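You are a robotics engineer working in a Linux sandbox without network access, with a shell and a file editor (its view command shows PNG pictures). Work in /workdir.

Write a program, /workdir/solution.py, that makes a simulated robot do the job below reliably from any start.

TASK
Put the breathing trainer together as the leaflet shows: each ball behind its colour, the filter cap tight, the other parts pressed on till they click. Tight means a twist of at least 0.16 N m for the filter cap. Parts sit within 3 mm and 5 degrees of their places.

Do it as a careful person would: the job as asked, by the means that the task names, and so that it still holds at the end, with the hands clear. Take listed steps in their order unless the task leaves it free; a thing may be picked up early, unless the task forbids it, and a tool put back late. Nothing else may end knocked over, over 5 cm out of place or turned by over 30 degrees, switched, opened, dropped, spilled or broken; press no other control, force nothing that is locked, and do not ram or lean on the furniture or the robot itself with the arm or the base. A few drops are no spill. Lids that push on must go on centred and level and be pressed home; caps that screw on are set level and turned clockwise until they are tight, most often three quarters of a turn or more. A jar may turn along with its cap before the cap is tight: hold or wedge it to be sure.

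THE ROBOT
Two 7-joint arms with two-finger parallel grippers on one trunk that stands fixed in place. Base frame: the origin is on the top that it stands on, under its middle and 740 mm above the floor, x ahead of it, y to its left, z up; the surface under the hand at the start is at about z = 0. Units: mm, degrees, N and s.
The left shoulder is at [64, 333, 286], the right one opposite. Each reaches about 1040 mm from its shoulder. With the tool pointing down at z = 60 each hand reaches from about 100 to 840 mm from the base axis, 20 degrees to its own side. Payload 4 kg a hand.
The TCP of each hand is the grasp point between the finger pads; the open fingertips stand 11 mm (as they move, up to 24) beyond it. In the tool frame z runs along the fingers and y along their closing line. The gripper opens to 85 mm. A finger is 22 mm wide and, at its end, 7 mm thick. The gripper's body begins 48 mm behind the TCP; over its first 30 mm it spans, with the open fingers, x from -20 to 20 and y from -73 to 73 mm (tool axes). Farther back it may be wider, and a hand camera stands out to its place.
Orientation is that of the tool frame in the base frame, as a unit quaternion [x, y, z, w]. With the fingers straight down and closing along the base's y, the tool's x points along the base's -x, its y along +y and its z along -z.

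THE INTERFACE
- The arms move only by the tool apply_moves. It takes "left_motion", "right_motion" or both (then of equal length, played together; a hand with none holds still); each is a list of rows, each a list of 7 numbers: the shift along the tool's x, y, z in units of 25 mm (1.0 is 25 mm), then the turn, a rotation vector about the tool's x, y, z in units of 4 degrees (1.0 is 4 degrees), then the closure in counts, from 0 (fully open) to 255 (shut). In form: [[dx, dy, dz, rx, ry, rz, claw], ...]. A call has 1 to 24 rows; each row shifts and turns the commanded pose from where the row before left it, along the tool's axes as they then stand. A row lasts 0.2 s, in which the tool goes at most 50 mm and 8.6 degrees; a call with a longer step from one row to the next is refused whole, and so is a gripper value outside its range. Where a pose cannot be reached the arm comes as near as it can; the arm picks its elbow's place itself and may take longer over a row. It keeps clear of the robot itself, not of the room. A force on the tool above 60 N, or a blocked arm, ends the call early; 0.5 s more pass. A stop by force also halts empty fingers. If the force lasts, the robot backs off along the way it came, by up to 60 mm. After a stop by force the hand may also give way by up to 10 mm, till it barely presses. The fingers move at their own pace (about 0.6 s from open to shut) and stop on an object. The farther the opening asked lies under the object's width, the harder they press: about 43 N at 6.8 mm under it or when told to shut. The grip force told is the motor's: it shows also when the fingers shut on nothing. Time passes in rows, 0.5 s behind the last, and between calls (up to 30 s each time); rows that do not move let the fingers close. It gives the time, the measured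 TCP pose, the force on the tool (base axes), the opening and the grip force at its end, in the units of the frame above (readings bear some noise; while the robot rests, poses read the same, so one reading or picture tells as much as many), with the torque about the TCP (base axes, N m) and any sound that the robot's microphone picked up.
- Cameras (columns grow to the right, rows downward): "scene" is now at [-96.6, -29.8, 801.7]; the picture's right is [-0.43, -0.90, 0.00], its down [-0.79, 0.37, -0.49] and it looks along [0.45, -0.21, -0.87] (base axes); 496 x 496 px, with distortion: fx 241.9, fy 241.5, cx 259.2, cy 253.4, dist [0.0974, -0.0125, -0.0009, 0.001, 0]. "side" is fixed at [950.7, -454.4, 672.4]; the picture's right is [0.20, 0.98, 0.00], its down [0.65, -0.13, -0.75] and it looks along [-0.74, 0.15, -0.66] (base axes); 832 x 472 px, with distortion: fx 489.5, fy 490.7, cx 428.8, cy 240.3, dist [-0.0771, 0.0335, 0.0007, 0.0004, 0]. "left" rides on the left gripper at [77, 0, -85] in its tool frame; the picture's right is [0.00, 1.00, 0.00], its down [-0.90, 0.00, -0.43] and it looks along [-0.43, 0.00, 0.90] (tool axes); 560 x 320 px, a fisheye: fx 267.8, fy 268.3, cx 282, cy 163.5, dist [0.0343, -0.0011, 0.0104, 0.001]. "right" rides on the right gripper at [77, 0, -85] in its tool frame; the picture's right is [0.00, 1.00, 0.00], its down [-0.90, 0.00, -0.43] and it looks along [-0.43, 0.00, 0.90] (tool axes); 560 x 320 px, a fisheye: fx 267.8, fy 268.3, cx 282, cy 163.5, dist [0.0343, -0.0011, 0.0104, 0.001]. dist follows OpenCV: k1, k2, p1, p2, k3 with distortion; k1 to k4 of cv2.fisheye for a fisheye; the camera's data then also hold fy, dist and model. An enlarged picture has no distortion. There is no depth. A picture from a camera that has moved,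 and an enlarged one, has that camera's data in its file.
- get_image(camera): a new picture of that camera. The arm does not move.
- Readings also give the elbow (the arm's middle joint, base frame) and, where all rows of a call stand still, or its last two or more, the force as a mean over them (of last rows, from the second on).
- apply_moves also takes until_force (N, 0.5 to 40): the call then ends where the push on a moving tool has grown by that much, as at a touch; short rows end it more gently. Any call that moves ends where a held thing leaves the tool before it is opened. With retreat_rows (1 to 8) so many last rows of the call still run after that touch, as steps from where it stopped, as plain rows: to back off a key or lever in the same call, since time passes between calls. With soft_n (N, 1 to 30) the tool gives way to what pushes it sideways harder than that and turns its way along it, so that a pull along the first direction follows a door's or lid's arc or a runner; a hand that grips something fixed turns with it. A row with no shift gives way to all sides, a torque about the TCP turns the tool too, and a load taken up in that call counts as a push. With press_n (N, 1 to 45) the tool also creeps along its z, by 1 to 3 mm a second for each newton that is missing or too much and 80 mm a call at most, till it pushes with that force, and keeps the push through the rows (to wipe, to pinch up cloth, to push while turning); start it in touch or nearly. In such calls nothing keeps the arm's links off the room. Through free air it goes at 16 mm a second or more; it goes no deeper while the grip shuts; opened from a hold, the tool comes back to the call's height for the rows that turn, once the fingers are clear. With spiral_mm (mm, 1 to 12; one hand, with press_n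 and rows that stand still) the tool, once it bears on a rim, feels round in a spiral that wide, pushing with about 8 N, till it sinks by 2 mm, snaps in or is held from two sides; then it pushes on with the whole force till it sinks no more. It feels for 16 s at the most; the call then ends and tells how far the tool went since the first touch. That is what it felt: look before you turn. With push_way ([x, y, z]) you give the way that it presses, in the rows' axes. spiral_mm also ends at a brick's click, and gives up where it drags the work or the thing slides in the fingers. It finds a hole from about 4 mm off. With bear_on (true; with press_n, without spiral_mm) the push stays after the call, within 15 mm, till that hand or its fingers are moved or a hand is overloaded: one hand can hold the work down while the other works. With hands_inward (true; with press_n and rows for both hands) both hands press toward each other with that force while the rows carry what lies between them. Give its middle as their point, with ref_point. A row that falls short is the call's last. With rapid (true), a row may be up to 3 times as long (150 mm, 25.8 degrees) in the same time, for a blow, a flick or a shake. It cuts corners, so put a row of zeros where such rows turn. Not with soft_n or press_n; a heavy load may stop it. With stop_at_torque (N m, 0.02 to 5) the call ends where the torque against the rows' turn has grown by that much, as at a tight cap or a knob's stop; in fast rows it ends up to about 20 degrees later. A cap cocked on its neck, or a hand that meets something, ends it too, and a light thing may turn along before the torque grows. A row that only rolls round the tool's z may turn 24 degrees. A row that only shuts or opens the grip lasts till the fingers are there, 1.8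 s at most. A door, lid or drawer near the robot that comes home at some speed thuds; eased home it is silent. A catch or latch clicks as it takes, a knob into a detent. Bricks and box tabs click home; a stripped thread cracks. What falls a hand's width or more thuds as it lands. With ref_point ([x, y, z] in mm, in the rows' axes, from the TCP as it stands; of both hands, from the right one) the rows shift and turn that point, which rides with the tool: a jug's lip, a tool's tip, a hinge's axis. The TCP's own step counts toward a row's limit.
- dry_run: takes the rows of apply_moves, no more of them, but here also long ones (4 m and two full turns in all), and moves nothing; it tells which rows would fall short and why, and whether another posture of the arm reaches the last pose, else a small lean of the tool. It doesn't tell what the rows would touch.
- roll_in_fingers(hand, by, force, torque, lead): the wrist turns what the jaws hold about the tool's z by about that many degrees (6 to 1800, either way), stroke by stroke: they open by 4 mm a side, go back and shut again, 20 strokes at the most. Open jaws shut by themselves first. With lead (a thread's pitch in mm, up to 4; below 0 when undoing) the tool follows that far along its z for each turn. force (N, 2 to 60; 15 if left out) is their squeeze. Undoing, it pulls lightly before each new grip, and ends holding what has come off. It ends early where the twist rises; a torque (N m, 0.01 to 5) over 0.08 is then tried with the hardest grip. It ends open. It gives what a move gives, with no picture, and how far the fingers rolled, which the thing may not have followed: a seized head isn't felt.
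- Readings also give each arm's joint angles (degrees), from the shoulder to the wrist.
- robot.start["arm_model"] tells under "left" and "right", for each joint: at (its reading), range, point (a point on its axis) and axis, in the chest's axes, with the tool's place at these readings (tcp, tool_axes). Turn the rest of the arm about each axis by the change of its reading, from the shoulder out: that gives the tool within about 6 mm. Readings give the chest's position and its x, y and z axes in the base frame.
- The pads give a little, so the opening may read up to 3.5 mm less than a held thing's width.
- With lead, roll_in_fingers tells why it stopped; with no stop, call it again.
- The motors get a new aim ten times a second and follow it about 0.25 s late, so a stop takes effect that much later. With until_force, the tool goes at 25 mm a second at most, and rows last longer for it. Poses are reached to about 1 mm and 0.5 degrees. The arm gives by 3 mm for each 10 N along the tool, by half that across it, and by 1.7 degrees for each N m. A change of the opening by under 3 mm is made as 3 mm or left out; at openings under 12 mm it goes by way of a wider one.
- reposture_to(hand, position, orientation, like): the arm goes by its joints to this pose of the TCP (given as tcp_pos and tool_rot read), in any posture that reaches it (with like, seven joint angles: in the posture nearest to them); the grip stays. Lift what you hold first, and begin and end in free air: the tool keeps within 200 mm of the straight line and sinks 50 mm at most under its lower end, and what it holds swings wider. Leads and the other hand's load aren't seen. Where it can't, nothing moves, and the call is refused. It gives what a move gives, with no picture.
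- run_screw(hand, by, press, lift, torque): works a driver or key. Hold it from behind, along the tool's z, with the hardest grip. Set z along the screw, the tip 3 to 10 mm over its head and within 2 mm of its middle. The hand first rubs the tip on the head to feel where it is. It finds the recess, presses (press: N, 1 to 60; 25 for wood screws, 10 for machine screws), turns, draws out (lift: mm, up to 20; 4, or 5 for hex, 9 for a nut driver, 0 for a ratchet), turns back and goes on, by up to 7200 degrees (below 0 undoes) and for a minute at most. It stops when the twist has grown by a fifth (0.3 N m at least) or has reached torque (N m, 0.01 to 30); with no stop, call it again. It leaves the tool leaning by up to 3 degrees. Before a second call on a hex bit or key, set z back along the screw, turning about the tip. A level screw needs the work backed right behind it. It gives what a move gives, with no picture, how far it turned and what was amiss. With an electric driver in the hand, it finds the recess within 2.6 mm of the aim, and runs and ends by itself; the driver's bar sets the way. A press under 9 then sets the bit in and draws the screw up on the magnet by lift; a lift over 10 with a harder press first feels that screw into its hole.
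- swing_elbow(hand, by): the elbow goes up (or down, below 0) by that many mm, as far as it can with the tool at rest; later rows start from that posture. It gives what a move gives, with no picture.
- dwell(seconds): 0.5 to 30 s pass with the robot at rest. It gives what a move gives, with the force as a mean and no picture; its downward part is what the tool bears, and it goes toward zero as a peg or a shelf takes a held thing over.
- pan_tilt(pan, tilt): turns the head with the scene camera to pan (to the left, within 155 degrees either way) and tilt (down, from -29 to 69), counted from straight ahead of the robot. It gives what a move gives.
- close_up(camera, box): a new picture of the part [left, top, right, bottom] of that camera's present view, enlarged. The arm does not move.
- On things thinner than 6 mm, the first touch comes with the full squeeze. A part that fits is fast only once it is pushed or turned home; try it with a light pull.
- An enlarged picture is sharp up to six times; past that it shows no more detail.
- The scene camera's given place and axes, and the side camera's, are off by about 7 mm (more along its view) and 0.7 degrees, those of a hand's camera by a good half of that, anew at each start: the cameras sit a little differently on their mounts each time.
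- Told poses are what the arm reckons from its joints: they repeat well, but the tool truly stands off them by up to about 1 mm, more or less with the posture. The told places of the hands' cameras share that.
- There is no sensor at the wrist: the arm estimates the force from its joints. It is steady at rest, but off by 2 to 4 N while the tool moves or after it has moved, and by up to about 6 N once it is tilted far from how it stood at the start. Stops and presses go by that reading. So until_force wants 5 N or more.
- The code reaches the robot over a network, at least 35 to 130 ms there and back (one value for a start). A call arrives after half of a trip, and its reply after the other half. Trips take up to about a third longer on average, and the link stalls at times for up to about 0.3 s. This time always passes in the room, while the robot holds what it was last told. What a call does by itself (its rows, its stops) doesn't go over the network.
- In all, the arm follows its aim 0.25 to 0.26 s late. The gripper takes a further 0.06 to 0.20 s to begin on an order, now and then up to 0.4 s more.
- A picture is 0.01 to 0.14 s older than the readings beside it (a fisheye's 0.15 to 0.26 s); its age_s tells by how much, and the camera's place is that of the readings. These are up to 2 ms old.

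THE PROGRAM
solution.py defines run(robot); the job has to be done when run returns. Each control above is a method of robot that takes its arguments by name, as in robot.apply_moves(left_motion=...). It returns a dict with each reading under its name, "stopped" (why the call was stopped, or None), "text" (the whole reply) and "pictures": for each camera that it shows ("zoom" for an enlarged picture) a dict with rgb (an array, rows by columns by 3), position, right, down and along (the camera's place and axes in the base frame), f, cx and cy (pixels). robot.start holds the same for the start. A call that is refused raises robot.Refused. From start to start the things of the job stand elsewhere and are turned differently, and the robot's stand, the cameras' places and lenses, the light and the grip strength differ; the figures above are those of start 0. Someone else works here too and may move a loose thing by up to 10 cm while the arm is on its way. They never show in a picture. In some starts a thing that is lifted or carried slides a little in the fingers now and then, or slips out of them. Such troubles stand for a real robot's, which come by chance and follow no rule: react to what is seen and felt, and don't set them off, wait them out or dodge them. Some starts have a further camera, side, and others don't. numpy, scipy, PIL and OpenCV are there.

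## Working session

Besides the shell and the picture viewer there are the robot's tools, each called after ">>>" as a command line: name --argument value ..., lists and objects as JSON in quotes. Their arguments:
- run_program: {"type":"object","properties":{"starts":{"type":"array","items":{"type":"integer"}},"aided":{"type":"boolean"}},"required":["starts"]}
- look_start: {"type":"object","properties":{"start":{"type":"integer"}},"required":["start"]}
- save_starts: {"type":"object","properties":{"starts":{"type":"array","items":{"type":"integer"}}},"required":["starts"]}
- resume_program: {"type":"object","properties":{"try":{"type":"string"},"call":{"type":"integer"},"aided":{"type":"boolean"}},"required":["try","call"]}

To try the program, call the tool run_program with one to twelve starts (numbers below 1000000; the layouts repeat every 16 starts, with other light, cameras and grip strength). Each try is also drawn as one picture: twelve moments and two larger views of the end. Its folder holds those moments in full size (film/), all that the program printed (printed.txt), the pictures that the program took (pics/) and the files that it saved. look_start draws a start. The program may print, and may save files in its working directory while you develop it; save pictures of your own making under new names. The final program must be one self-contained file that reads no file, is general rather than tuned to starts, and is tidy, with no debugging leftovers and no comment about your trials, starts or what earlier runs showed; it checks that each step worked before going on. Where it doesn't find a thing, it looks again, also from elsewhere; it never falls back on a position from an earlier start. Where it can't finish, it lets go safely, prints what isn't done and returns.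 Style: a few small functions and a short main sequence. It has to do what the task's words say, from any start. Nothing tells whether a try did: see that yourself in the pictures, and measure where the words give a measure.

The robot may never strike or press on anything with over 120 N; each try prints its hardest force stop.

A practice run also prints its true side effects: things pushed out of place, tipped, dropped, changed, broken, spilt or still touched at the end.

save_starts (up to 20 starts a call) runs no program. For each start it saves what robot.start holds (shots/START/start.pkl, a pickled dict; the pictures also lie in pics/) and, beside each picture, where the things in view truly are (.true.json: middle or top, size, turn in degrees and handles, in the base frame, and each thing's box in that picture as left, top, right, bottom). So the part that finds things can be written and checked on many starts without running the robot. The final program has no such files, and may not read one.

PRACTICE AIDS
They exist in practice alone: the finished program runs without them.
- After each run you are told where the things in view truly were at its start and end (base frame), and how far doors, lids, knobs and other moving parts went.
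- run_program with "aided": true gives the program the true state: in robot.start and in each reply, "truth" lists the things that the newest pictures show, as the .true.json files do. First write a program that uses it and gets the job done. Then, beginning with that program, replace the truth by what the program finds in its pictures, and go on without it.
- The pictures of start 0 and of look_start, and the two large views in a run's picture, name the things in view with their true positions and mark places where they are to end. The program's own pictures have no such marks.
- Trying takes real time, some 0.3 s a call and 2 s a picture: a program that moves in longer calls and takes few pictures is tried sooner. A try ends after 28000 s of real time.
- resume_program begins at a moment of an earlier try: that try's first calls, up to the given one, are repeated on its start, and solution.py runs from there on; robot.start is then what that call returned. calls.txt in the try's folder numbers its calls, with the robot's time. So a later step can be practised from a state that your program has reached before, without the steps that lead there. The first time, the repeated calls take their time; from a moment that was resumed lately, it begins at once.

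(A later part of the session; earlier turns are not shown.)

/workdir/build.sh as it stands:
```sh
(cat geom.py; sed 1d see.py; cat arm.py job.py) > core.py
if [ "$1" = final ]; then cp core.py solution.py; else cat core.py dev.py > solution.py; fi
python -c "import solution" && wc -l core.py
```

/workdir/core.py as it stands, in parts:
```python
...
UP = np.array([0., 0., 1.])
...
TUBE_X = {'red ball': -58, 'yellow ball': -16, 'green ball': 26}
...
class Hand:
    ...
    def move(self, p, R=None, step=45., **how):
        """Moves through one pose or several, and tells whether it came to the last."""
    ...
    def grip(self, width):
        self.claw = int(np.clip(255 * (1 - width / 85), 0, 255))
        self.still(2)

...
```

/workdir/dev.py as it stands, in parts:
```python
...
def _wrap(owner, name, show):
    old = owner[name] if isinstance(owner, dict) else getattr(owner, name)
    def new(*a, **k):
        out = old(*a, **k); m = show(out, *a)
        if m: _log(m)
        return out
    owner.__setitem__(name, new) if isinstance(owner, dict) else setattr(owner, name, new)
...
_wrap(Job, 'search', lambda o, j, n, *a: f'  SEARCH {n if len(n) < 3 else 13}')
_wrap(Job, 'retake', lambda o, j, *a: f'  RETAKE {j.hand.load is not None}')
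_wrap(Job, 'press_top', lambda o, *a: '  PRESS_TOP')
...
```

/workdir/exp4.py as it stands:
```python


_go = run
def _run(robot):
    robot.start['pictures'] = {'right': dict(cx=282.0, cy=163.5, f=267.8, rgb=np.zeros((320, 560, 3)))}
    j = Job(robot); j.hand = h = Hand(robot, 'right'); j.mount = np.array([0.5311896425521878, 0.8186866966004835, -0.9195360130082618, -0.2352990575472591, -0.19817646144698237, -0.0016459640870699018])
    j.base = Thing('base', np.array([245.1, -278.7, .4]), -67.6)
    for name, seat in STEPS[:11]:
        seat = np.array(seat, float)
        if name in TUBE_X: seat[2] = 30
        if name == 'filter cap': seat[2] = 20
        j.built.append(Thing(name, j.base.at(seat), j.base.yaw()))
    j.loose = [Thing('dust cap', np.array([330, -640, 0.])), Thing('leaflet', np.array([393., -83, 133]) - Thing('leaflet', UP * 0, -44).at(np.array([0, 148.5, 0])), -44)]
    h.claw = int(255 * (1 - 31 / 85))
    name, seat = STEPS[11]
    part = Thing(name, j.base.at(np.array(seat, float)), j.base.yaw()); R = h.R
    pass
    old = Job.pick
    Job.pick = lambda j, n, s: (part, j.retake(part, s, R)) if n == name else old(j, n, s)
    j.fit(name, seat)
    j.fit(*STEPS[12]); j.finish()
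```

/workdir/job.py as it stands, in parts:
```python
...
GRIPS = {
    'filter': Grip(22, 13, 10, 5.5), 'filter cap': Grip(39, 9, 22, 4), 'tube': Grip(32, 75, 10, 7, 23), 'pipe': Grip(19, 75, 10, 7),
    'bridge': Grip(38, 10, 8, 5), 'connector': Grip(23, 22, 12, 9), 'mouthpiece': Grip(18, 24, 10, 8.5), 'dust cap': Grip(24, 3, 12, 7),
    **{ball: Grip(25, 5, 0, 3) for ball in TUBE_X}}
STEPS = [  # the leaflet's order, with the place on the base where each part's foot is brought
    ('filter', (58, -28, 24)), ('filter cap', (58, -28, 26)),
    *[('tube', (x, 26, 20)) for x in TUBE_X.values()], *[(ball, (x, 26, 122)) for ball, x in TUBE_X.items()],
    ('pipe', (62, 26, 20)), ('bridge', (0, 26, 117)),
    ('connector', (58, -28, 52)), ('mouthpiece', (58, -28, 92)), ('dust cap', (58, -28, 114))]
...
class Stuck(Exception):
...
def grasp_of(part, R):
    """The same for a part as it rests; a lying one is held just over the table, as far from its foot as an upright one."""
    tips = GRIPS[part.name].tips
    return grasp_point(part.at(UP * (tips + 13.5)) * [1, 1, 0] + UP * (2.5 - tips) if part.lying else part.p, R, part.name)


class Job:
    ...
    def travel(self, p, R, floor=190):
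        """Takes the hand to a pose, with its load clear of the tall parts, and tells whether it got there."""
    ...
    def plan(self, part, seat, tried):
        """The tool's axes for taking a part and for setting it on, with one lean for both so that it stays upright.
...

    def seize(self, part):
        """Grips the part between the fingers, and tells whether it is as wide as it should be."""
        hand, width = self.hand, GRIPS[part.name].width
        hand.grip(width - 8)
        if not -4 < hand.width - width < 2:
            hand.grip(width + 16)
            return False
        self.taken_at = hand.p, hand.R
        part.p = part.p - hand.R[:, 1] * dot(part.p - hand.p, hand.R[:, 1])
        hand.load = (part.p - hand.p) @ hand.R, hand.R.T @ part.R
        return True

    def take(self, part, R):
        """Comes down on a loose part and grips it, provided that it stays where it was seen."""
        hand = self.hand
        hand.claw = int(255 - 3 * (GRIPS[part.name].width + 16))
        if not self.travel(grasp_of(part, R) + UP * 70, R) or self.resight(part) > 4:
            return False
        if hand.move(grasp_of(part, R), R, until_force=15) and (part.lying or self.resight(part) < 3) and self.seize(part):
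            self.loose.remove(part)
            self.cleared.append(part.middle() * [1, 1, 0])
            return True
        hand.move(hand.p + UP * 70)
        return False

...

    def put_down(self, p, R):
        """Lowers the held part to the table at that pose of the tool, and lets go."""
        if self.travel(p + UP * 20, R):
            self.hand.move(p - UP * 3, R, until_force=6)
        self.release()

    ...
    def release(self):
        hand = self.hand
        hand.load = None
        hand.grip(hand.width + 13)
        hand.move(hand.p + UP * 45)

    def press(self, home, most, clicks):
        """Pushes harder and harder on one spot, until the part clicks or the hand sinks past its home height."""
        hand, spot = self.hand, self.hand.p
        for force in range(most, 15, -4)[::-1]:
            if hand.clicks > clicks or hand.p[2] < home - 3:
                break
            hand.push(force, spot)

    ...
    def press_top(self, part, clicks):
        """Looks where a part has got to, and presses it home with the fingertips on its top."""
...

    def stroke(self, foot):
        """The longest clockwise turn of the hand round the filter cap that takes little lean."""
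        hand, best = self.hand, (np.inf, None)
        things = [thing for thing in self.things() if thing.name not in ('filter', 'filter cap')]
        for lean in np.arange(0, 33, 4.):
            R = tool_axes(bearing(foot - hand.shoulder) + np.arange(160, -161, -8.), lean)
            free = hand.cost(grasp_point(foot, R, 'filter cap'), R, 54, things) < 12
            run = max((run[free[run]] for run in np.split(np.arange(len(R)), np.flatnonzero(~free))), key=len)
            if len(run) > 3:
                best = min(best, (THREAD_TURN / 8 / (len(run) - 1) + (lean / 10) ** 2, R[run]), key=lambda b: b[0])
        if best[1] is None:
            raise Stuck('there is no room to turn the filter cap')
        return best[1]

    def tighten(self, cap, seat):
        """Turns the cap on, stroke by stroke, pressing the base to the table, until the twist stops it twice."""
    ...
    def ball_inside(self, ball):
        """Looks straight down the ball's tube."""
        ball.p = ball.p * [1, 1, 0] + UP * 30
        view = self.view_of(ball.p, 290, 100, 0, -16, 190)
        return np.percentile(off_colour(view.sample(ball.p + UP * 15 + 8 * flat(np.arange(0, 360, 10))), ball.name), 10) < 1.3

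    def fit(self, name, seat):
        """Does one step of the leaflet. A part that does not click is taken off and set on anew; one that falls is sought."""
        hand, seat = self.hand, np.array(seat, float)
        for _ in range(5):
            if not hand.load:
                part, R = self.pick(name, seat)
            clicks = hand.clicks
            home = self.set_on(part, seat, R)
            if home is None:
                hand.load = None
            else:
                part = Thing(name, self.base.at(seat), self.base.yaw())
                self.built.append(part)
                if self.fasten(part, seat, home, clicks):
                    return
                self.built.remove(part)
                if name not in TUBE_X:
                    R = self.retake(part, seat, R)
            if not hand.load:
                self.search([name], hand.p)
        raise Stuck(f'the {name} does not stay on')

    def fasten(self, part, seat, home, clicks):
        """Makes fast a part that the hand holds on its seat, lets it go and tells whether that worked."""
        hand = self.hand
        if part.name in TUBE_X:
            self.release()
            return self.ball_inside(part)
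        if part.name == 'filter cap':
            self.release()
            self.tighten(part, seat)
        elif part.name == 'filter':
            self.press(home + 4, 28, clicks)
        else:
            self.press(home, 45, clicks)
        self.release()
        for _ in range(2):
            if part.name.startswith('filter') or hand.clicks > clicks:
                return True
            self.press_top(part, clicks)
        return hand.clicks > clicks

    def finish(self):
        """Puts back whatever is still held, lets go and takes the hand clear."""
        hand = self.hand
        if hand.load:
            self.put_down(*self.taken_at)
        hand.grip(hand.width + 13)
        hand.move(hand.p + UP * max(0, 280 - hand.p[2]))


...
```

```bash
cd /workdir && python - <<'E'
s=open('job.py').read()
old=open('bak20/job.py').read()
i,j=s.index("    def seize(self"),s.index("    def put_down(self")
s=s[:i]+old[old.index("    def take(self"):old.index("    def put_down(self")]+s[j:]
i,j=s.index("    def fit(self"),s.index("    def finish(self")
s=s[:i]+old[old.index("    def fit(self"):old.index("    def fasten(self")]+'''    def fasten(self, part, seat, home, clicks):
        """Makes fast a part that the hand holds on its seat, lets it go and tells whether it stayed there."""
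        hand = self.hand
        if part.name in TUBE_X:
            self.release()
            return self.ball_inside(part)
        if part.name == 'filter cap':
            self.release()
            self.tighten(part, seat)
        elif part.name == 'filter':
            self.press(home + 4, 28, clicks)
        else:
            self.click_home(part, seat, home, clicks)
            return True
        self.release()
        return True

'''+s[j:]
i=s.index("    def stroke(self")
s=s[:i]+'''    def click_home(self, part, seat, home, clicks):
        """Presses the held part until it clicks: in the grip, then on its top, then gripped from another side to set it straight."""
        hand = self.hand
        for _ in range(4):
            R = self.plan(part, seat, [hand.R])[0]
            self.press(home, 45, clicks)
            self.release()
            if hand.clicks <= clicks:
                self.press_top(part, clicks)
            if hand.clicks > clicks:
                return
            p = grasp_of(part, R)
            hand.grip(GRIPS[part.name].width + 14)
            if not (self.travel(p + UP * 45, R) and hand.move(p + UP * 3, R, until_force=15)):
                break
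            hand.grip(GRIPS[part.name].width - 8)
            home = p[2]
        self.release()
        raise Stuck(f'the {part.name} does not click')

'''+s[i:]
open('job.py','w').write(s)
E
sed -n '/def press(self/,/def stroke/p' job.py
```

```text
    def press(self, home, most, clicks):
        """Pushes harder and harder on one spot, until the part clicks or the hand sinks past its home height."""
        hand, spot = self.hand, self.hand.p
        for force in range(most, 15, -4)[::-1]:
            if hand.clicks > clicks or hand.p[2] < home - 3:
                break
            hand.push(force, spot)

    def over_top(self, part, opening, height):
        """The most upright pose with the fingertips at that height over a part's top."""
        headings, leans = np.meshgrid(part.yaw() + np.arange(0, 360, 10.), np.arange(0, 31, 3.))
        R = tool_axes(headings, leans)
        p = part.p + UP * (part.height + 6) - R[..., 2] * tip_length(opening) - R[..., 0] * leans[..., None].clip(0, 9)
        best = np.unravel_index((self.hand.cost(p, R, opening, self.things(but=part)) + (leans / 2) ** 2).argmin(), leans.shape)
        return p[best] + UP * (height - 6), R[best]

    def press_top(self, part, clicks):
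        """Looks where a part has got to, and presses it home with the fingertips on its top."""
        hand, opening = self.hand, GRIPS[part.name].top
        hand.grip(opening)
        if self.travel(*self.over_top(part, opening, 35)):
            self.follow_base(self.look(part.p / 2 + self.base.p / 2 + UP * 10, 320), [hand])
        if not self.travel(*self.over_top(part, opening, 10)):
            return
        hand.still(8, **hand.pushing(12))
        self.press(part.p[2] + part.height + tip_length(opening) - 8, 45, clicks)
        if hand.clicks <= clicks:
            hand.move(hand.p - UP * 3, step=1)
        hand.move(hand.p + UP * 55)

    def click_home(self, part, seat, home, clicks):
        """Presses the held part until it clicks: in the grip, then on its top, then gripped from another side to set it straight."""
        hand = self.hand
        for _ in range(4):
            R = self.plan(part, seat, [hand.R])[0]
            self.press(home, 45, clicks)
            self.release()
            if hand.clicks <= clicks:
                self.press_top(part, clicks)
            if hand.clicks > clicks:
                return
            p = grasp_of(part, R)
            hand.grip(GRIPS[part.name].width + 14)
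            if not (self.travel(p + UP * 45, R) and hand.move(p + UP * 3, R, until_force=15)):
                break
            hand.grip(GRIPS[part.name].width - 8)
            home = p[2]
        self.release()
        raise Stuck(f'the {part.name} does not click')

    def stroke(self, foot):
```

```bash
cd /workdir && python - <<'E'
s=open('job.py').read()
i,j=s.index("    def click_home(self"),s.index("    def stroke(self")
s=s[:i]+'''    def regrip(self, part, seat, old):
        """Grips a part on its seat from another side, which sets it straight, and returns the hand's height when home."""
        hand, width, R = self.hand, GRIPS[part.name].width, self.plan(part, seat, [old])[0]
        p = grasp_of(part, R)
        hand.grip(width + 14)
        if not (self.travel(p + UP * 45, R) and hand.move(p + UP * 3, R, until_force=15)):
            raise Stuck(f'I cannot reach the {part.name} on its seat')
        hand.grip(width - 8)
        return p[2]

    def click_home(self, part, seat, home, clicks):
        """Presses the held part until it clicks: in the grip, on its top, and in a new grip."""
        hand = self.hand
        for again in (True, True, True, False):
            R = hand.R
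            self.press(home, 45, clicks)
            self.release()
            if hand.clicks <= clicks:
                self.press_top(part, clicks)
            if hand.clicks > clicks:
                return
            if again:
                home = self.regrip(part, seat, R)
        raise Stuck(f'the {part.name} does not click')

'''+s[j:]
i,j=s.index("    def fasten(self"),s.index("    def finish(self")
s=s[:i]+'''    def fasten(self, part, seat, home, clicks):
        """Makes fast a part that the hand holds on its seat, lets it go and tells whether it stayed there."""
        if part.name in TUBE_X:
            self.release()
            return self.ball_inside(part)
        if part.name == 'filter':
            self.press(home + 4, 28, clicks)
            self.release()
        elif part.name == 'filter cap':
            self.release()
            self.tighten(part, seat)
            self.release()
        else:
            self.click_home(part, seat, home, clicks)
        return True

'''+s[j:]
open('job.py','w').write(s)
d=open('dev.py').read()
d=d.replace("_wrap(Job, 'retake', lambda o, j, *a: f'  RETAKE {j.hand.load is not None}')","_wrap(Job, 'regrip', lambda o, j, *a: '  REGRIP')")
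open('dev.py','w').write(d)
e=open('exp4.py').read()
i,j=e.index("    old = Job.pick"),e.index("    j.fit(*STEPS[12])")
e=e[:i]+'''    j.built.append(part); seat = np.array(seat, float)
    j.click_home(part, seat, j.regrip(part, seat, R), 0)
'''+e[j:]
open('exp4.py','w').write(e)
E
sh build.sh && cat exp4.py >> solution.py
```

```text
1028 core.py
```

>>> resume_program --try "020_start42" --call 416 --aided true

```text
start 42: the program ran to its end; ended at 798 s after 35 calls; force stops 0; side effects: none; picture: runs/029_start42/film.png
truly, at the start (base frame, mm): trainer base middle [250.0, -280.0, 17.0], turned -71.0 degrees; red ball middle [56.0, -211.0, 22.0], turned 37.0 degrees; yellow ball middle [-4.0, -131.0, 22.0], turned 37.0 degrees; green ball middle [26.0, -171.0, 22.0], turned 37.0 degrees; air filter middle [294.0, -486.0, 12.0], turned 24.0 degrees; clear tube middle [194.0, -101.0, 53.0], turned -29.0 degrees; clear tube middle [147.0, -164.0, 53.0], turned -62.0 degrees; clear tube middle [120.0, 11.0, 53.0], turned -74.0 degrees; air pipe middle [384.0, -357.0, 53.0], turned -69.0 degrees; top bridge middle [587.0, -443.0, 11.0], turned -5.0 degrees; filter cap middle [440.0, -460.0, 22.0], turned 57.0 degrees; ribbed connector middle [454.0, -382.0, 25.0], turned -39.0 degrees; mouthpiece middle [226.0, -532.0, 17.0], turned -45.0 degrees; dust cap middle [330.0, -640.0, 8.0], turned -44.0 degrees; leaflet middle [393.0, -83.0, 133.0], turned -44.0 degrees
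truly, at the end (base frame, mm): trainer base middle [243.0, -282.0, 17.0], turned -69.0 degrees; red ball middle [245.0, -219.0, 43.0], turned 16.0 degrees; yellow ball middle [260.0, -258.0, 43.0], turned -166.0 degrees; green ball middle [276.0, -297.0, 43.0], turned -165.0 degrees; clear tube middle [261.0, -257.0, 73.0], turned -137.0 degrees; clear tube middle [246.0, -218.0, 73.0], turned -97.0 degrees; clear tube middle [277.0, -296.0, 73.0], turned -133.0 degrees; air pipe middle [290.0, -330.0, 73.0], turned -143.0 degrees; top bridge middle [267.0, -272.0, 128.0], turned -69.0 degrees; filter cap middle [239.0, -346.0, 42.0], turned 89.0 degrees; ribbed connector middle [239.0, -346.0, 77.0], turned -8.0 degrees; mouthpiece middle [239.0, -346.0, 110.0], turned 30.0 degrees; dust cap middle [239.0, -346.0, 123.0], turned -1.0 degrees; leaflet middle [393.0, -83.0, 133.0], turned -44.0 degrees; ball rest middle [26.0, -170.0, 6.0], turned -54.0 degrees
tilts [('mouthpiece', 1), ('dust cap', 1)]
clicks 2
```

```bash
cd /workdir && cut -c1-180 runs/029_start42/log.txt
```

```text
  plan mouthpiece H-68 L10 -> H22 L10 cost 2.9
      @ [ 242. -345.  187.] H-68 L10 J[-10  -3   8 136  -9  54 -44]
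      #4 t760.1 [ 242.5 -345.7  145.4] w 31.7 0.0 F [ 0.6 -0.9  0.5] Tz 0.03 until_force=15
  REGRIP
      #6 t762.4 [ 243.1 -346.1  144.4] w 18.5 42.9 F [-1.9 -0.7 17.5] Tz -0.05 press_n=17
      #7 t763.6 [ 242.8 -346.1  143.3] w 18.5 42.9 F [-1.7 -0.9 17.7] Tz -0.06 press_n=21 heard: snap
== dust cap #9 cpu 0
  plan dust cap H-50 L10 -> H-8 L10 cost 0.0
      @ [ 332. -642.   98.] H-50 L10 J[-38  36  17 100 -11  55  10]
    #13 conf dust cap 0.96 q0.89 [ 330.3 -639.2    0. ] 0.0 err[ 0.3  0.8 -0.5] tilt0
      #14 t774.5 [ 331.7 -641.3   28.4] w 39.5 0.1 F [ 0.2 -0.8 -0.4] Tz 0.0 until_force=15
    #16 conf dust cap 0.96 q0.85 [ 329.5 -638.5    0. ] 0.0 err[-0.5  1.5 -0.5] tilt0
      @ [ 245. -344.  185.] H-8 L10 J[ -6   2  -1 132   0  56  -2]
    inhand8 dust cap q0.79 fwd 0.1 side 0.0 z -0.3 pitch -0.4 err[-1.6  0.7 -0.9] tilt0
    inhand2 dust cap q0.76 fwd -0.1 side -0.0 z -0.2 pitch 0.1 err[-1.4  0.7 -0.8] tilt0
    #21 conf base 0.90 q0.54 [ 242.5 -280.8    0. ] -68.4 err[-0.5  0.2  0. ] tilt0
    inhand8 dust cap q0.78 fwd 0.4 side -0.1 z -0.5 pitch -0.0 err[-1.3  0.6 -1.3] tilt1
    inhand2 dust cap q0.74 fwd -0.1 side -0.0 z -0.2 pitch 0.4 err[-0.9  0.6 -1. ] tilt1
    #24 conf base 0.90 q0.56 [ 242.6 -280.7   -0.2] -68.3 err[-0.4  0.3 -0.2] tilt0
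  aim [ 241.3 -345.5  142.7]
      #26 t788.7 [ 242.  -345.8  144.4] w 23.7 45.2 F [-0.7 -0.2 10.6] Tz -0.09 press_n=12
      #27 t789.9 [ 241.7 -346.2  143.4] w 23.7 44.6 F [-1.1  0.5 16.4] Tz -0.04 press_n=17 heard: snap
      @ [ 232. -284.  292.] H15 L-6 J[  2 -22  -7 126  -3  70   7]
END clicks 2 cpu 1.361698162
```

```bash
cd /workdir && sh build.sh && mkdir -p bak29 && cp geom.py see.py arm.py job.py dev.py bak29/ && cat > sm.sh <<'E'
for d in runs/$1_*; do c() { grep -a -c "$1" $d/log.txt; }; echo ${d#runs/} untw $(c UNTWIST) miss $(c "TRAVEL MISS") search $(c SEARCH) fb $(c FIND_BASE) ptop $(c PRESS_TOP) regrip $(c REGRIP) spiral $(c spiral) takefail $(c "  take ") ballin $(c "ball inside True") thud $(c thud) left $(c "left the tool"); done
E
```

```text
1028 core.py
```

>>> run_program --starts '[42,68,48,50,51,53,54,55,58,61,63,74]' --aided true

```text
start 42: the program ran to its end; ended at 800 s after 453 calls; force stops 0; side effects: none; picture: runs/030_start42/film.png
truly, at the start (base frame, mm): trainer base middle [250.0, -280.0, 17.0], turned -71.0 degrees; red ball middle [56.0, -211.0, 22.0], turned 37.0 degrees; yellow ball middle [-4.0, -131.0, 22.0], turned 37.0 degrees; green ball middle [26.0, -171.0, 22.0], turned 37.0 degrees; air filter middle [294.0, -486.0, 12.0], turned 24.0 degrees; clear tube middle [194.0, -101.0, 53.0], turned -29.0 degrees; clear tube middle [147.0, -164.0, 53.0], turned -62.0 degrees; clear tube middle [120.0, 11.0, 53.0], turned -74.0 degrees; air pipe middle [384.0, -357.0, 53.0], turned -69.0 degrees; top bridge middle [587.0, -443.0, 11.0], turned -5.0 degrees; filter cap middle [440.0, -460.0, 22.0], turned 57.0 degrees; ribbed connector middle [454.0, -382.0, 25.0], turned -39.0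 degrees; mouthpiece middle [226.0, -532.0, 17.0], turned -45.0 degrees; dust cap middle [330.0, -640.0, 8.0], turned -44.0 degrees; leaflet middle [393.0, -83.0, 133.0], turned -44.0 degrees
truly, at the end (base frame, mm): trainer base middle [241.0, -281.0, 17.0], turned -66.0 degrees; red ball middle [241.0, -218.0, 43.0], turned 21.0 degrees; yellow ball middle [259.0, -256.0, 43.0], turned -129.0 degrees; green ball middle [275.0, -294.0, 43.0], turned -148.0 degrees; air filter middle [240.0, -344.0, 36.0], turned 58.0 degrees; clear tube middle [259.0, -255.0, 73.0], turned -134.0 degrees; clear tube middle [242.0, -217.0, 73.0], turned -93.0 degrees; clear tube middle [276.0, -294.0, 73.0], turned -131.0 degrees; air pipe middle [290.0, -327.0, 73.0], turned -137.0 degrees; top bridge middle [265.0, -270.0, 128.0], turned -66.0 degrees; filter cap middle [240.0, -345.0, 42.0], turned 90.0 degrees; ribbed connector middle [240.0, -345.0, 77.0], turned -5.0 degrees; mouthpiece middle [241.0, -344.0, 110.0], turned 31.0 degrees; dust cap middle [241.0, -344.0, 123.0], turned 1.0 degrees; leaflet middle [393.0, -83.0, 133.0], turned -44.0 degrees; ball rest middle [26.0, -172.0, 6.0], turned -53.0 degrees
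tilts [('air filter', 1), ('mouthpiece', 2), ('dust cap', 2)]
clicks 8

start 68: the program ran to its end; ended at 824 s after 464 calls; force stops 0; side effects: none; picture: runs/030_start68/film.png
truly, at the start (base frame, mm): trainer base middle [230.0, 303.0, 17.0], turned -158.0 degrees; red ball middle [349.0, 496.0, 22.0], turned -65.0 degrees; yellow ball middle [439.0, 538.0, 22.0], turned -65.0 degrees; green ball middle [394.0, 517.0, 22.0], turned -65.0 degrees; air filter middle [125.0, 165.0, 12.0], turned -52.0 degrees; clear tube middle [362.0, 372.0, 53.0], turned -139.0 degrees; clear tube middle [312.0, 428.0, 53.0], turned -125.0 degrees; clear tube middle [550.0, 545.0, 53.0], turned -131.0 degrees; air pipe middle [169.0, 118.0, 53.0], turned -149.0 degrees; top bridge middle [234.0, 81.0, 11.0], turned -125.0 degrees; filter cap middle [46.0, 178.0, 22.0], turned -59.0 degrees; ribbed connector middle [95.0, 128.0, 25.0], turned -105.0 degrees; mouthpiece middle [92.0, 245.0, 17.0], turned -108.0 degrees; dust cap middle [-41.0, 221.0, 8.0], turned -171.0 degrees; leaflet middle [472.0, 63.0, 133.0], turned -128.0 degrees; ball rest middle [394.0, 517.0, 6.0], turned -155.0 degrees
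truly, at the end (base frame, mm): trainer base middle [227.0, 299.0, 17.0], turned -161.0 degrees; red ball middle [289.0, 294.0, 43.0], turned -85.0 degrees; yellow ball middle [249.0, 280.0, 43.0], turned -100.0 degrees; green ball middle [212.0, 266.0, 43.0], turned -95.0 degrees; air filter middle [162.0, 306.0, 35.0], turned 77.0 degrees; clear tube middle [250.0, 280.0, 73.0], turned -129.0 degrees; clear tube middle [290.0, 294.0, 73.0], turned -122.0 degrees; clear tube middle [211.0, 266.0, 73.0], turned 138.0 degrees; air pipe middle [177.0, 254.0, 73.0], turned -100.0 degrees; top bridge middle [235.0, 275.0, 128.0], turned -161.0 degrees; filter cap middle [163.0, 306.0, 42.0], turned -19.0 degrees; ribbed connector middle [163.0, 306.0, 77.0], turned -36.0 degrees; mouthpiece middle [163.0, 306.0, 109.0], turned -88.0 degrees; dust cap middle [163.0, 306.0, 123.0], turned -82.0 degrees; ball rest middle [393.0, 517.0, 6.0], turned -155.0 degrees; leaflet middle [472.0, 63.0, 133.0], turned -128.0 degrees
tilts []
clicks 8

start 48: the program ran to its end; ended at 486 s after 264 calls; force stops 0; side effects: none; picture: runs/030_start48/film.png
truly, at the start (base frame, mm): trainer base middle [254.0, -342.0, 17.0], turned -25.0 degrees; red ball middle [111.0, -237.0, 22.0], turned 55.0 degrees; yellow ball middle [30.0, -180.0, 22.0], turned 55.0 degrees; green ball middle [71.0, -208.0, 22.0], turned 55.0 degrees; air filter middle [329.0, -470.0, 12.0], turned 31.0 degrees; clear tube middle [317.0, -157.0, 53.0], turned -48.0 degrees; clear tube middle [126.0, -142.0, 53.0], turned -16.0 degrees; clear tube middle [13.0, -101.0, 53.0], turned -80.0 degrees; air pipe middle [472.0, -464.0, 53.0], turned -66.0 degrees; top bridge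 middle [555.0, -392.0, 11.0], turned -32.0 degrees; filter cap middle [413.0, -536.0, 22.0], turned 61.0 degrees; ribbed connector middle [580.0, -536.0, 25.0], turned -67.0 degrees; mouthpiece middle [381.0, -412.0, 17.0], turned -43.0 degrees; dust cap middle [419.0, -652.0, 8.0], turned -79.0 degrees; leaflet middle [561.0, -161.0, 133.0], turned -47.0 degrees
truly, at the end (base frame, mm): trainer base middle [253.0, -347.0, 17.0], turned -22.0 degrees; red ball middle [111.0, -237.0, 22.0], turned 55.0 degrees; yellow ball middle [30.0, -180.0, 22.0], turned 55.0 degrees; green ball middle [71.0, -208.0, 22.0], turned 55.0 degrees; air filter middle [296.0, -394.0, 35.0], turned 48.0 degrees; clear tube middle [209.0, -301.0, 73.0], turned -64.0 degrees; clear tube middle [319.0, -366.0, 39.0], turned -135.0 degrees; clear tube middle [13.0, -101.0, 53.0], turned -80.0 degrees; air pipe middle [472.0, -464.0, 53.0], turned -66.0 degrees; top bridge middle [555.0, -392.0, 11.0], turned -32.0 degrees; filter cap middle [296.0, -394.0, 42.0], turned 118.0 degrees; ribbed connector middle [580.0, -536.0, 25.0], turned -67.0 degrees; mouthpiece middle [381.0, -412.0, 17.0], turned -43.0 degrees; dust cap middle [419.0, -652.0, 8.0], turned -79.0 degrees; ball rest middle [71.0, -208.0, 6.0], turned -35.0 degrees; leaflet middle [561.0, -161.0, 133.0], turned -47.0 degrees
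Stopped: the tube does not click. Not done: tube, tube, red ball, yellow ball, green ball, pipe, bridge, connector, mouthpiece, dust cap
tilts [('air filter', 1), ('clear tube', 100)]
clicks 1

start 50: the program ran to its end; ended at 661 s after 377 calls; force stops 0; side effects: none; picture: runs/030_start50/film.png
truly, at the start (base frame, mm): trainer base middle [306.0, -320.0, 17.0], turned -39.0 degrees; red ball middle [171.0, -233.0, 22.0], turned 32.0 degrees; yellow ball middle [118.0, -148.0, 22.0], turned 32.0 degrees; green ball middle [145.0, -191.0, 22.0], turned 32.0 degrees; air filter middle [376.0, -437.0, 12.0], turned 75.0 degrees; clear tube middle [250.0, -143.0, 53.0], turned -41.0 degrees; clear tube middle [175.0, -91.0, 53.0], turned -50.0 degrees; clear tube middle [90.0, -43.0, 53.0], turned -49.0 degrees; air pipe middle [419.0, -396.0, 53.0], turned -71.0 degrees; top bridge middle [574.0, -479.0, 11.0], turned -40.0 degrees; filter cap middle [464.0, -506.0, 22.0], turned 12.0 degrees; ribbed connector middle [557.0, -556.0, 25.0], turned -30.0 degrees; mouthpiece middle [336.0, -553.0, 17.0], turned -49.0 degrees; dust cap middle [446.0, -614.0, 8.0], turned -42.0 degrees; leaflet middle [518.0, -114.0, 133.0], turned -31.0 degrees; ball rest middle [145.0, -191.0, 6.0], turned -58.0 degrees
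truly, at the end (base frame, mm): trainer base middle [305.0, -323.0, 17.0], turned -33.0 degrees; red ball middle [270.0, -270.0, 43.0], turned -41.0 degrees; yellow ball middle [305.0, -292.0, 43.0], turned -41.0 degrees; green ball middle [341.0, -315.0, 43.0], turned -71.0 degrees; air filter middle [339.0, -377.0, 36.0], turned 162.0 degrees; clear tube middle [270.0, -269.0, 73.0], turned -64.0 degrees; clear tube middle [305.0, -292.0, 73.0], turned -92.0 degrees; clear tube middle [341.0, -315.0, 73.0], turned -43.0 degrees; air pipe middle [371.0, -335.0, 73.0], turned -94.0 degrees; top bridge middle [319.0, -301.0, 128.0], turned -33.0 degrees; filter cap middle [338.0, -377.0, 42.0], turned 19.0 degrees; ribbed connector middle [338.0, -377.0, 77.0], turned 1.0 degrees; mouthpiece middle [339.0, -377.0, 109.0], turned 38.0 degrees; dust cap middle [339.0, -377.0, 123.0], turned 15.0 degrees; ball rest middle [145.0, -191.0, 6.0], turned -58.0 degrees; leaflet middle [518.0, -114.0, 133.0], turned -31.0 degrees
tilts []
clicks 8

start 51: the program ran to its end; ended at 668 s after 364 calls; force stops 0; side effects: none; picture: runs/030_start51/film.png
truly, at the start (base frame, mm): trainer base middle [325.0, -299.0, 17.0], turned -15.0 degrees; red ball middle [47.0, -212.0, 22.0], turned 9.0 degrees; yellow ball middle [31.0, -113.0, 22.0], turned 9.0 degrees; green ball middle [39.0, -162.0, 22.0], turned 9.0 degrees; air filter middle [281.0, -527.0, 12.0], turned 31.0 degrees; clear tube middle [169.0, -261.0, 53.0], turned -35.0 degrees; clear tube middle [221.0, -149.0, 53.0], turned -78.0 degrees; clear tube middle [113.0, -43.0, 53.0], turned -39.0 degrees; air pipe middle [453.0, -399.0, 53.0], turned -29.0 degrees; top bridge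 middle [562.0, -559.0, 11.0], turned -39.0 degrees; filter cap middle [443.0, -552.0, 22.0], turned 48.0 degrees; ribbed connector middle [392.0, -674.0, 25.0], turned -62.0 degrees; mouthpiece middle [352.0, -558.0, 17.0], turned -59.0 degrees; dust cap middle [386.0, -502.0, 8.0], turned -32.0 degrees; leaflet middle [523.0, -168.0, 133.0], turned -49.0 degrees
truly, at the end (base frame, mm): trainer base middle [325.0, -301.0, 17.0], turned -15.0 degrees; red ball middle [274.0, -260.0, 43.0], turned -106.0 degrees; yellow ball middle [315.0, -271.0, 43.0], turned -6.0 degrees; green ball middle [356.0, -281.0, 43.0], turned 12.0 degrees; air filter middle [374.0, -342.0, 36.0], turned 79.0 degrees; clear tube middle [275.0, -261.0, 73.0], turned -51.0 degrees; clear tube middle [316.0, -271.0, 73.0], turned -144.0 degrees; clear tube middle [356.0, -282.0, 73.0], turned -24.0 degrees; air pipe middle [391.0, -291.0, 73.0], turned -4.0 degrees; top bridge middle [331.0, -275.0, 128.0], turned -15.0 degrees; filter cap middle [374.0, -342.0, 42.0], turned 94.0 degrees; ribbed connector middle [374.0, -342.0, 77.0], turned 92.0 degrees; mouthpiece middle [374.0, -342.0, 109.0], turned -44.0 degrees; dust cap middle [374.0, -342.0, 123.0], turned 18.0 degrees; leaflet middle [523.0, -168.0, 133.0], turned -49.0 degrees; ball rest middle [39.0, -163.0, 6.0], turned -81.0 degrees
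tilts []
clicks 8

start 53: the program ran to its end; ended at 789 s after 433 calls; force stops 0; side effects: none; picture: runs/030_start53/film.png
truly, at the start (base frame, mm): trainer base middle [268.0, -362.0, 17.0], turned -36.0 degrees; red ball middle [178.0, -211.0, 22.0], turned 51.0 degrees; yellow ball middle [100.0, -148.0, 22.0], turned 51.0 degrees; green ball middle [139.0, -179.0, 22.0], turned 51.0 degrees; air filter middle [362.0, -462.0, 12.0], turned 63.0 degrees; clear tube middle [275.0, -181.0, 53.0], turned -65.0 degrees; clear tube middle [215.0, -83.0, 53.0], turned -56.0 degrees; clear tube middle [62.0, -77.0, 53.0], turned -16.0 degrees; air pipe middle [462.0, -459.0, 53.0], turned -68.0 degrees; top bridge middle [617.0, -426.0, 11.0], turned -32.0 degrees; filter cap middle [449.0, -530.0, 22.0], turned 32.0 degrees; ribbed connector middle [307.0, -584.0, 25.0], turned -23.0 degrees; mouthpiece middle [342.0, -534.0, 17.0], turned -45.0 degrees; dust cap middle [393.0, -638.0, 8.0], turned -70.0 degrees; leaflet middle [441.0, -68.0, 133.0], turned -35.0 degrees
truly, at the end (base frame, mm): trainer base middle [269.0, -365.0, 17.0], turned -38.0 degrees; red ball middle [239.0, -309.0, 43.0], turned 23.0 degrees; yellow ball middle [273.0, -335.0, 43.0], turned -7.0 degrees; green ball middle [305.0, -361.0, 43.0], turned 0.0 degrees; air filter middle [298.0, -422.0, 35.0], turned 83.0 degrees; clear tube middle [239.0, -309.0, 73.0], turned -92.0 degrees; clear tube middle [272.0, -335.0, 73.0], turned -175.0 degrees; clear tube middle [305.0, -361.0, 73.0], turned -137.0 degrees; air pipe middle [334.0, -383.0, 73.0], turned -36.0 degrees; top bridge middle [285.0, -344.0, 128.0], turned -39.0 degrees; filter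 cap middle [298.0, -422.0, 42.0], turned 58.0 degrees; ribbed connector middle [298.0, -422.0, 77.0], turned -21.0 degrees; mouthpiece middle [298.0, -422.0, 109.0], turned 105.0 degrees; dust cap middle [298.0, -422.0, 123.0], turned -69.0 degrees; ball rest middle [140.0, -180.0, 6.0], turned -39.0 degrees; leaflet middle [441.0, -68.0, 133.0], turned -35.0 degrees
tilts []
clicks 8

start 54: the program ran to its end; ended at 816 s after 447 calls; force stops 0; side effects: none; picture: runs/030_start54/film.png
truly, at the start (base frame, mm): trainer base middle [260.0, -265.0, 17.0], turned -84.0 degrees; red ball middle [2.0, -225.0, 22.0], turned 8.0 degrees; yellow ball middle [-12.0, -126.0, 22.0], turned 8.0 degrees; green ball middle [-5.0, -175.0, 22.0], turned 8.0 degrees; air filter middle [412.0, -352.0, 12.0], turned 49.0 degrees; clear tube middle [156.0, -175.0, 53.0], turned -30.0 degrees; clear tube middle [87.0, -119.0, 53.0], turned -22.0 degrees; clear tube middle [228.0, -49.0, 53.0], turned -52.0 degrees; air pipe middle [431.0, -415.0, 53.0], turned -31.0 degrees; top bridge middle [567.0, -427.0, 11.0], turned -49.0 degrees; filter cap middle [380.0, -510.0, 22.0], turned 71.0 degrees; ribbed connector middle [543.0, -496.0, 25.0], turned -80.0 degrees; mouthpiece middle [285.0, -468.0, 17.0], turned -17.0 degrees; dust cap middle [437.0, -600.0, 8.0], turned -73.0 degrees; leaflet middle [505.0, -148.0, 133.0], turned -48.0 degrees
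truly, at the end (base frame, mm): trainer base middle [254.0, -264.0, 17.0], turned -81.0 degrees; red ball middle [272.0, -203.0, 43.0], turned -42.0 degrees; yellow ball middle [278.0, -245.0, 43.0], turned -114.0 degrees; green ball middle [284.0, -285.0, 43.0], turned -175.0 degrees; air filter middle [236.0, -325.0, 35.0], turned 8.0 degrees; clear tube middle [271.0, -203.0, 73.0], turned -73.0 degrees; clear tube middle [284.0, -286.0, 73.0], turned -3.0 degrees; clear tube middle [278.0, -244.0, 73.0], turned -83.0 degrees; air pipe middle [289.0, -322.0, 73.0], turned -33.0 degrees; top bridge middle [280.0, -260.0, 128.0], turned -81.0 degrees; filter cap middle [236.0, -326.0, 42.0], turned 131.0 degrees; ribbed connector middle [236.0, -326.0, 77.0], turned -60.0 degrees; mouthpiece middle [237.0, -326.0, 109.0], turned 21.0 degrees; dust cap middle [237.0, -326.0, 122.0], turned -37.0 degrees; leaflet middle [505.0, -148.0, 133.0], turned -48.0 degrees; ball rest middle [-5.0, -174.0, 6.0], turned -82.0 degrees
tilts []
clicks 8

start 55: the program ran to its end; ended at 651 s after 366 calls; force stops 0; side effects: none; picture: runs/030_start55/film.png
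truly, at the start (base frame, mm): trainer base middle [252.0, -298.0, 17.0], turned -23.0 degrees; red ball middle [120.0, -209.0, 22.0], turned 41.0 degrees; yellow ball middle [54.0, -133.0, 22.0], turned 41.0 degrees; green ball middle [87.0, -171.0, 22.0], turned 41.0 degrees; air filter middle [273.0, -469.0, 12.0], turned 61.0 degrees; clear tube middle [228.0, -110.0, 53.0], turned -54.0 degrees; clear tube middle [140.0, -114.0, 53.0], turned -15.0 degrees; clear tube middle [144.0, 20.0, 53.0], turned -8.0 degrees; air pipe middle [449.0, -387.0, 53.0], turned -45.0 degrees; top bridge middle [543.0, -495.0, 11.0], turned -27.0 degrees; filter cap middle [379.0, -383.0, 22.0], turned 35.0 degrees; ribbed connector middle [417.0, -440.0, 25.0], turned -68.0 degrees; mouthpiece middle [304.0, -554.0, 17.0], turned -20.0 degrees; dust cap middle [234.0, -545.0, 8.0], turned -41.0 degrees; leaflet middle [432.0, -123.0, 133.0], turned -45.0 degrees
truly, at the end (base frame, mm): trainer base middle [254.0, -307.0, 17.0], turned -18.0 degrees; red ball middle [207.0, -266.0, 43.0], turned -7.0 degrees; yellow ball middle [247.0, -279.0, 43.0], turned -2.0 degrees; green ball middle [286.0, -292.0, 43.0], turned -35.0 degrees; air filter middle [300.0, -351.0, 35.0], turned 91.0 degrees; clear tube middle [207.0, -264.0, 73.0], turned -107.0 degrees; clear tube middle [247.0, -277.0, 73.0], turned -114.0 degrees; clear tube middle [287.0, -291.0, 73.0], turned -57.0 degrees; air pipe middle [321.0, -302.0, 73.0], turned -124.0 degrees; top bridge middle [262.0, -283.0, 128.0], turned -19.0 degrees; filter cap middle [300.0, -351.0, 42.0], turned 80.0 degrees; ribbed connector middle [300.0, -351.0, 77.0], turned 12.0 degrees; mouthpiece middle [300.0, -351.0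, 110.0], turned 49.0 degrees; dust cap middle [300.0, -351.0, 123.0], turned 40.0 degrees; leaflet middle [432.0, -123.0, 133.0], turned -45.0 degrees; ball rest middle [87.0, -171.0, 6.0], turned -49.0 degrees
tilts [('mouthpiece', 1), ('dust cap', 1)]
clicks 8

start 58: the program ran to its end; ended at 737 s after 416 calls; force stops 0; side effects: none; picture: runs/030_start58/film.png
truly, at the start (base frame, mm): trainer base middle [250.0, -280.0, 17.0], turned -71.0 degrees; red ball middle [56.0, -211.0, 22.0], turned 37.0 degrees; yellow ball middle [-4.0, -131.0, 22.0], turned 37.0 degrees; green ball middle [26.0, -171.0, 22.0], turned 37.0 degrees; air filter middle [294.0, -486.0, 12.0], turned 24.0 degrees; clear tube middle [194.0, -101.0, 53.0], turned -29.0 degrees; clear tube middle [147.0, -164.0, 53.0], turned -62.0 degrees; clear tube middle [120.0, 11.0, 53.0], turned -74.0 degrees; air pipe middle [384.0, -357.0, 53.0], turned -69.0 degrees; top bridge middle [587.0, -443.0, 11.0], turned -5.0 degrees; filter cap middle [440.0, -460.0, 22.0], turned 57.0 degrees; ribbed connector middle [454.0, -382.0, 25.0], turned -39.0 degrees; mouthpiece middle [226.0, -532.0, 17.0], turned -45.0 degrees; dust cap middle [330.0, -640.0, 8.0], turned -44.0 degrees; leaflet middle [393.0, -83.0, 133.0], turned -44.0 degrees
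truly, at the end (base frame, mm): trainer base middle [242.0, -279.0, 17.0], turned -64.0 degrees; red ball middle [241.0, -215.0, 43.0], turned 16.0 degrees; yellow ball middle [258.0, -254.0, 43.0], turned -141.0 degrees; green ball middle [278.0, -291.0, 43.0], turned -17.0 degrees; air filter middle [243.0, -343.0, 35.0], turned 60.0 degrees; clear tube middle [259.0, -253.0, 73.0], turned -133.0 degrees; clear tube middle [241.0, -216.0, 73.0], turned -93.0 degrees; clear tube middle [277.0, -291.0, 73.0], turned -128.0 degrees; air pipe middle [292.0, -324.0, 73.0], turned -133.0 degrees; top bridge middle [266.0, -268.0, 128.0], turned -65.0 degrees; filter cap middle [243.0, -343.0, 42.0], turned 93.0 degrees; ribbed connector middle [243.0, -343.0, 77.0], turned -3.0 degrees; mouthpiece middle [243.0, -343.0, 110.0], turned 32.0 degrees; dust cap middle [243.0, -343.0, 123.0], turned 2.0 degrees; leaflet middle [393.0, -83.0, 133.0], turned -44.0 degrees; ball rest middle [26.0, -171.0, 6.0], turned -53.0 degrees
tilts []
clicks 8

start 61: the program ran to its end; ended at 732 s after 423 calls; force stops 0; side effects: none; picture: runs/030_start61/film.png
truly, at the start (base frame, mm): trainer base middle [230.0, -288.0, 17.0], turned -61.0 degrees; red ball middle [119.0, -167.0, 22.0], turned 50.0 degrees; yellow ball middle [43.0, -103.0, 22.0], turned 50.0 degrees; green ball middle [81.0, -135.0, 22.0], turned 50.0 degrees; air filter middle [343.0, -450.0, 12.0], turned 23.0 degrees; clear tube middle [263.0, -144.0, 53.0], turned -36.0 degrees; clear tube middle [193.0, -86.0, 53.0], turned -37.0 degrees; clear tube middle [223.0, -37.0, 53.0], turned -20.0 degrees; air pipe middle [397.0, -318.0, 53.0], turned -58.0 degrees; top bridge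 middle [547.0, -507.0, 11.0], turned -19.0 degrees; filter cap middle [391.0, -394.0, 22.0], turned 65.0 degrees; ribbed connector middle [458.0, -531.0, 25.0], turned -51.0 degrees; mouthpiece middle [314.0, -550.0, 17.0], turned -27.0 degrees; dust cap middle [419.0, -465.0, 8.0], turned -25.0 degrees; leaflet middle [499.0, -153.0, 133.0], turned -51.0 degrees
truly, at the end (base frame, mm): trainer base middle [226.0, -288.0, 17.0], turned -57.0 degrees; red ball middle [217.0, -224.0, 43.0], turned 34.0 degrees; yellow ball middle [240.0, -260.0, 43.0], turned -116.0 degrees; green ball middle [263.0, -294.0, 43.0], turned 14.0 degrees; air filter middle [235.0, -350.0, 35.0], turned -4.0 degrees; clear tube middle [216.0, -225.0, 73.0], turned -37.0 degrees; clear tube middle [239.0, -260.0, 73.0], turned -133.0 degrees; clear tube middle [262.0, -295.0, 73.0], turned -127.0 degrees; air pipe middle [282.0, -325.0, 73.0], turned -115.0 degrees; top bridge middle [248.0, -273.0, 128.0], turned -56.0 degrees; filter cap middle [236.0, -351.0, 42.0], turned -3.0 degrees; ribbed connector middle [236.0, -351.0, 77.0], turned 32.0 degrees; mouthpiece middle [236.0, -351.0, 109.0], turned 36.0 degrees; dust cap middle [236.0, -351.0, 123.0], turned -3.0 degrees; ball rest middle [80.0, -135.0, 6.0], turned -40.0 degrees; leaflet middle [499.0, -153.0, 133.0], turned -51.0 degrees
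tilts []
clicks 8

start 63: the program ran to its end; ended at 649 s after 364 calls; force stops 0; side effects: none; picture: runs/030_start63/film.png
truly, at the start (base frame, mm): trainer base middle [309.0, -293.0, 17.0], turned -19.0 degrees; red ball middle [86.0, -182.0, 22.0], turned 46.0 degrees; yellow ball middle [15.0, -112.0, 22.0], turned 46.0 degrees; green ball middle [50.0, -147.0, 22.0], turned 46.0 degrees; air filter middle [370.0, -428.0, 12.0], turned 38.0 degrees; clear tube middle [227.0, -162.0, 53.0], turned -60.0 degrees; clear tube middle [143.0, -137.0, 53.0], turned -58.0 degrees; clear tube middle [185.0, -22.0, 53.0], turned -56.0 degrees; air pipe middle [424.0, -398.0, 53.0], turned -32.0 degrees; top bridge middle [531.0, -459.0, 11.0], turned -62.0 degrees; filter cap middle [265.0, -488.0, 22.0], turned 35.0 degrees; ribbed connector middle [377.0, -522.0, 25.0], turned -13.0 degrees; mouthpiece middle [324.0, -472.0, 17.0], turned -45.0 degrees; dust cap middle [495.0, -546.0, 8.0], turned -67.0 degrees; leaflet middle [533.0, -167.0, 133.0], turned -58.0 degrees
truly, at the end (base frame, mm): trainer base middle [306.0, -297.0, 17.0], turned -16.0 degrees; red ball middle [257.0, -257.0, 43.0], turned -5.0 degrees; green ball middle [337.0, -279.0, 43.0], turned 78.0 degrees; air filter middle [355.0, -339.0, 36.0], turned 52.0 degrees; clear tube middle [258.0, -256.0, 73.0], turned -80.0 degrees; clear tube middle [298.0, -267.0, 73.0], turned -144.0 degrees; clear tube middle [339.0, -279.0, 73.0], turned -32.0 degrees; air pipe middle [373.0, -289.0, 73.0], turned -19.0 degrees; top bridge middle [314.0, -272.0, 128.0], turned -16.0 degrees; filter cap middle [355.0, -339.0, 42.0], turned 69.0 degrees; ribbed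 connector middle [355.0, -339.0, 77.0], turned 101.0 degrees; mouthpiece middle [355.0, -339.0, 109.0], turned 59.0 degrees; dust cap middle [355.0, -338.0, 123.0], turned -3.0 degrees; leaflet middle [533.0, -167.0, 133.0], turned -58.0 degrees; ball rest middle [51.0, -147.0, 6.0], turned -45.0 degrees
tilts []
clicks 8

start 74: the program ran to its end; ended at 779 s after 446 calls; force stops 0; side effects: none; picture: runs/030_start74/film.png
truly, at the start (base frame, mm): trainer base middle [250.0, -280.0, 17.0], turned -71.0 degrees; red ball middle [56.0, -211.0, 22.0], turned 37.0 degrees; yellow ball middle [-4.0, -131.0, 22.0], turned 37.0 degrees; green ball middle [26.0, -171.0, 22.0], turned 37.0 degrees; air filter middle [294.0, -486.0, 12.0], turned 24.0 degrees; clear tube middle [194.0, -101.0, 53.0], turned -29.0 degrees; clear tube middle [147.0, -164.0, 53.0], turned -62.0 degrees; clear tube middle [120.0, 11.0, 53.0], turned -74.0 degrees; air pipe middle [384.0, -357.0, 53.0], turned -69.0 degrees; top bridge middle [587.0, -443.0, 11.0], turned -5.0 degrees; filter cap middle [440.0, -460.0, 22.0], turned 57.0 degrees; ribbed connector middle [454.0, -382.0, 25.0], turned -39.0 degrees; mouthpiece middle [226.0, -532.0, 17.0], turned -45.0 degrees; dust cap middle [330.0, -640.0, 8.0], turned -44.0 degrees; leaflet middle [393.0, -83.0, 133.0], turned -44.0 degrees
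truly, at the end (base frame, mm): trainer base middle [244.0, -282.0, 17.0], turned -64.0 degrees; red ball middle [241.0, -217.0, 43.0], turned 26.0 degrees; yellow ball middle [260.0, -255.0, 43.0], turned -154.0 degrees; green ball middle [279.0, -294.0, 43.0], turned -147.0 degrees; air filter middle [245.0, -346.0, 35.0], turned 60.0 degrees; clear tube middle [260.0, -256.0, 73.0], turned -133.0 degrees; clear tube middle [241.0, -218.0, 73.0], turned -88.0 degrees; clear tube middle [278.0, -294.0, 73.0], turned -128.0 degrees; air pipe middle [294.0, -326.0, 73.0], turned -110.0 degrees; top bridge middle [267.0, -270.0, 128.0], turned -64.0 degrees; filter cap middle [245.0, -346.0, 42.0], turned 98.0 degrees; ribbed connector middle [245.0, -346.0, 77.0], turned -2.0 degrees; mouthpiece middle [245.0, -346.0, 109.0], turned 33.0 degrees; dust cap middle [246.0, -346.0, 123.0], turned 9.0 degrees; leaflet middle [393.0, -83.0, 133.0], turned -44.0 degrees; ball rest middle [27.0, -171.0, 6.0], turned -53.0 degrees
tilts [('mouthpiece', 1), ('dust cap', 1)]
clicks 8
```

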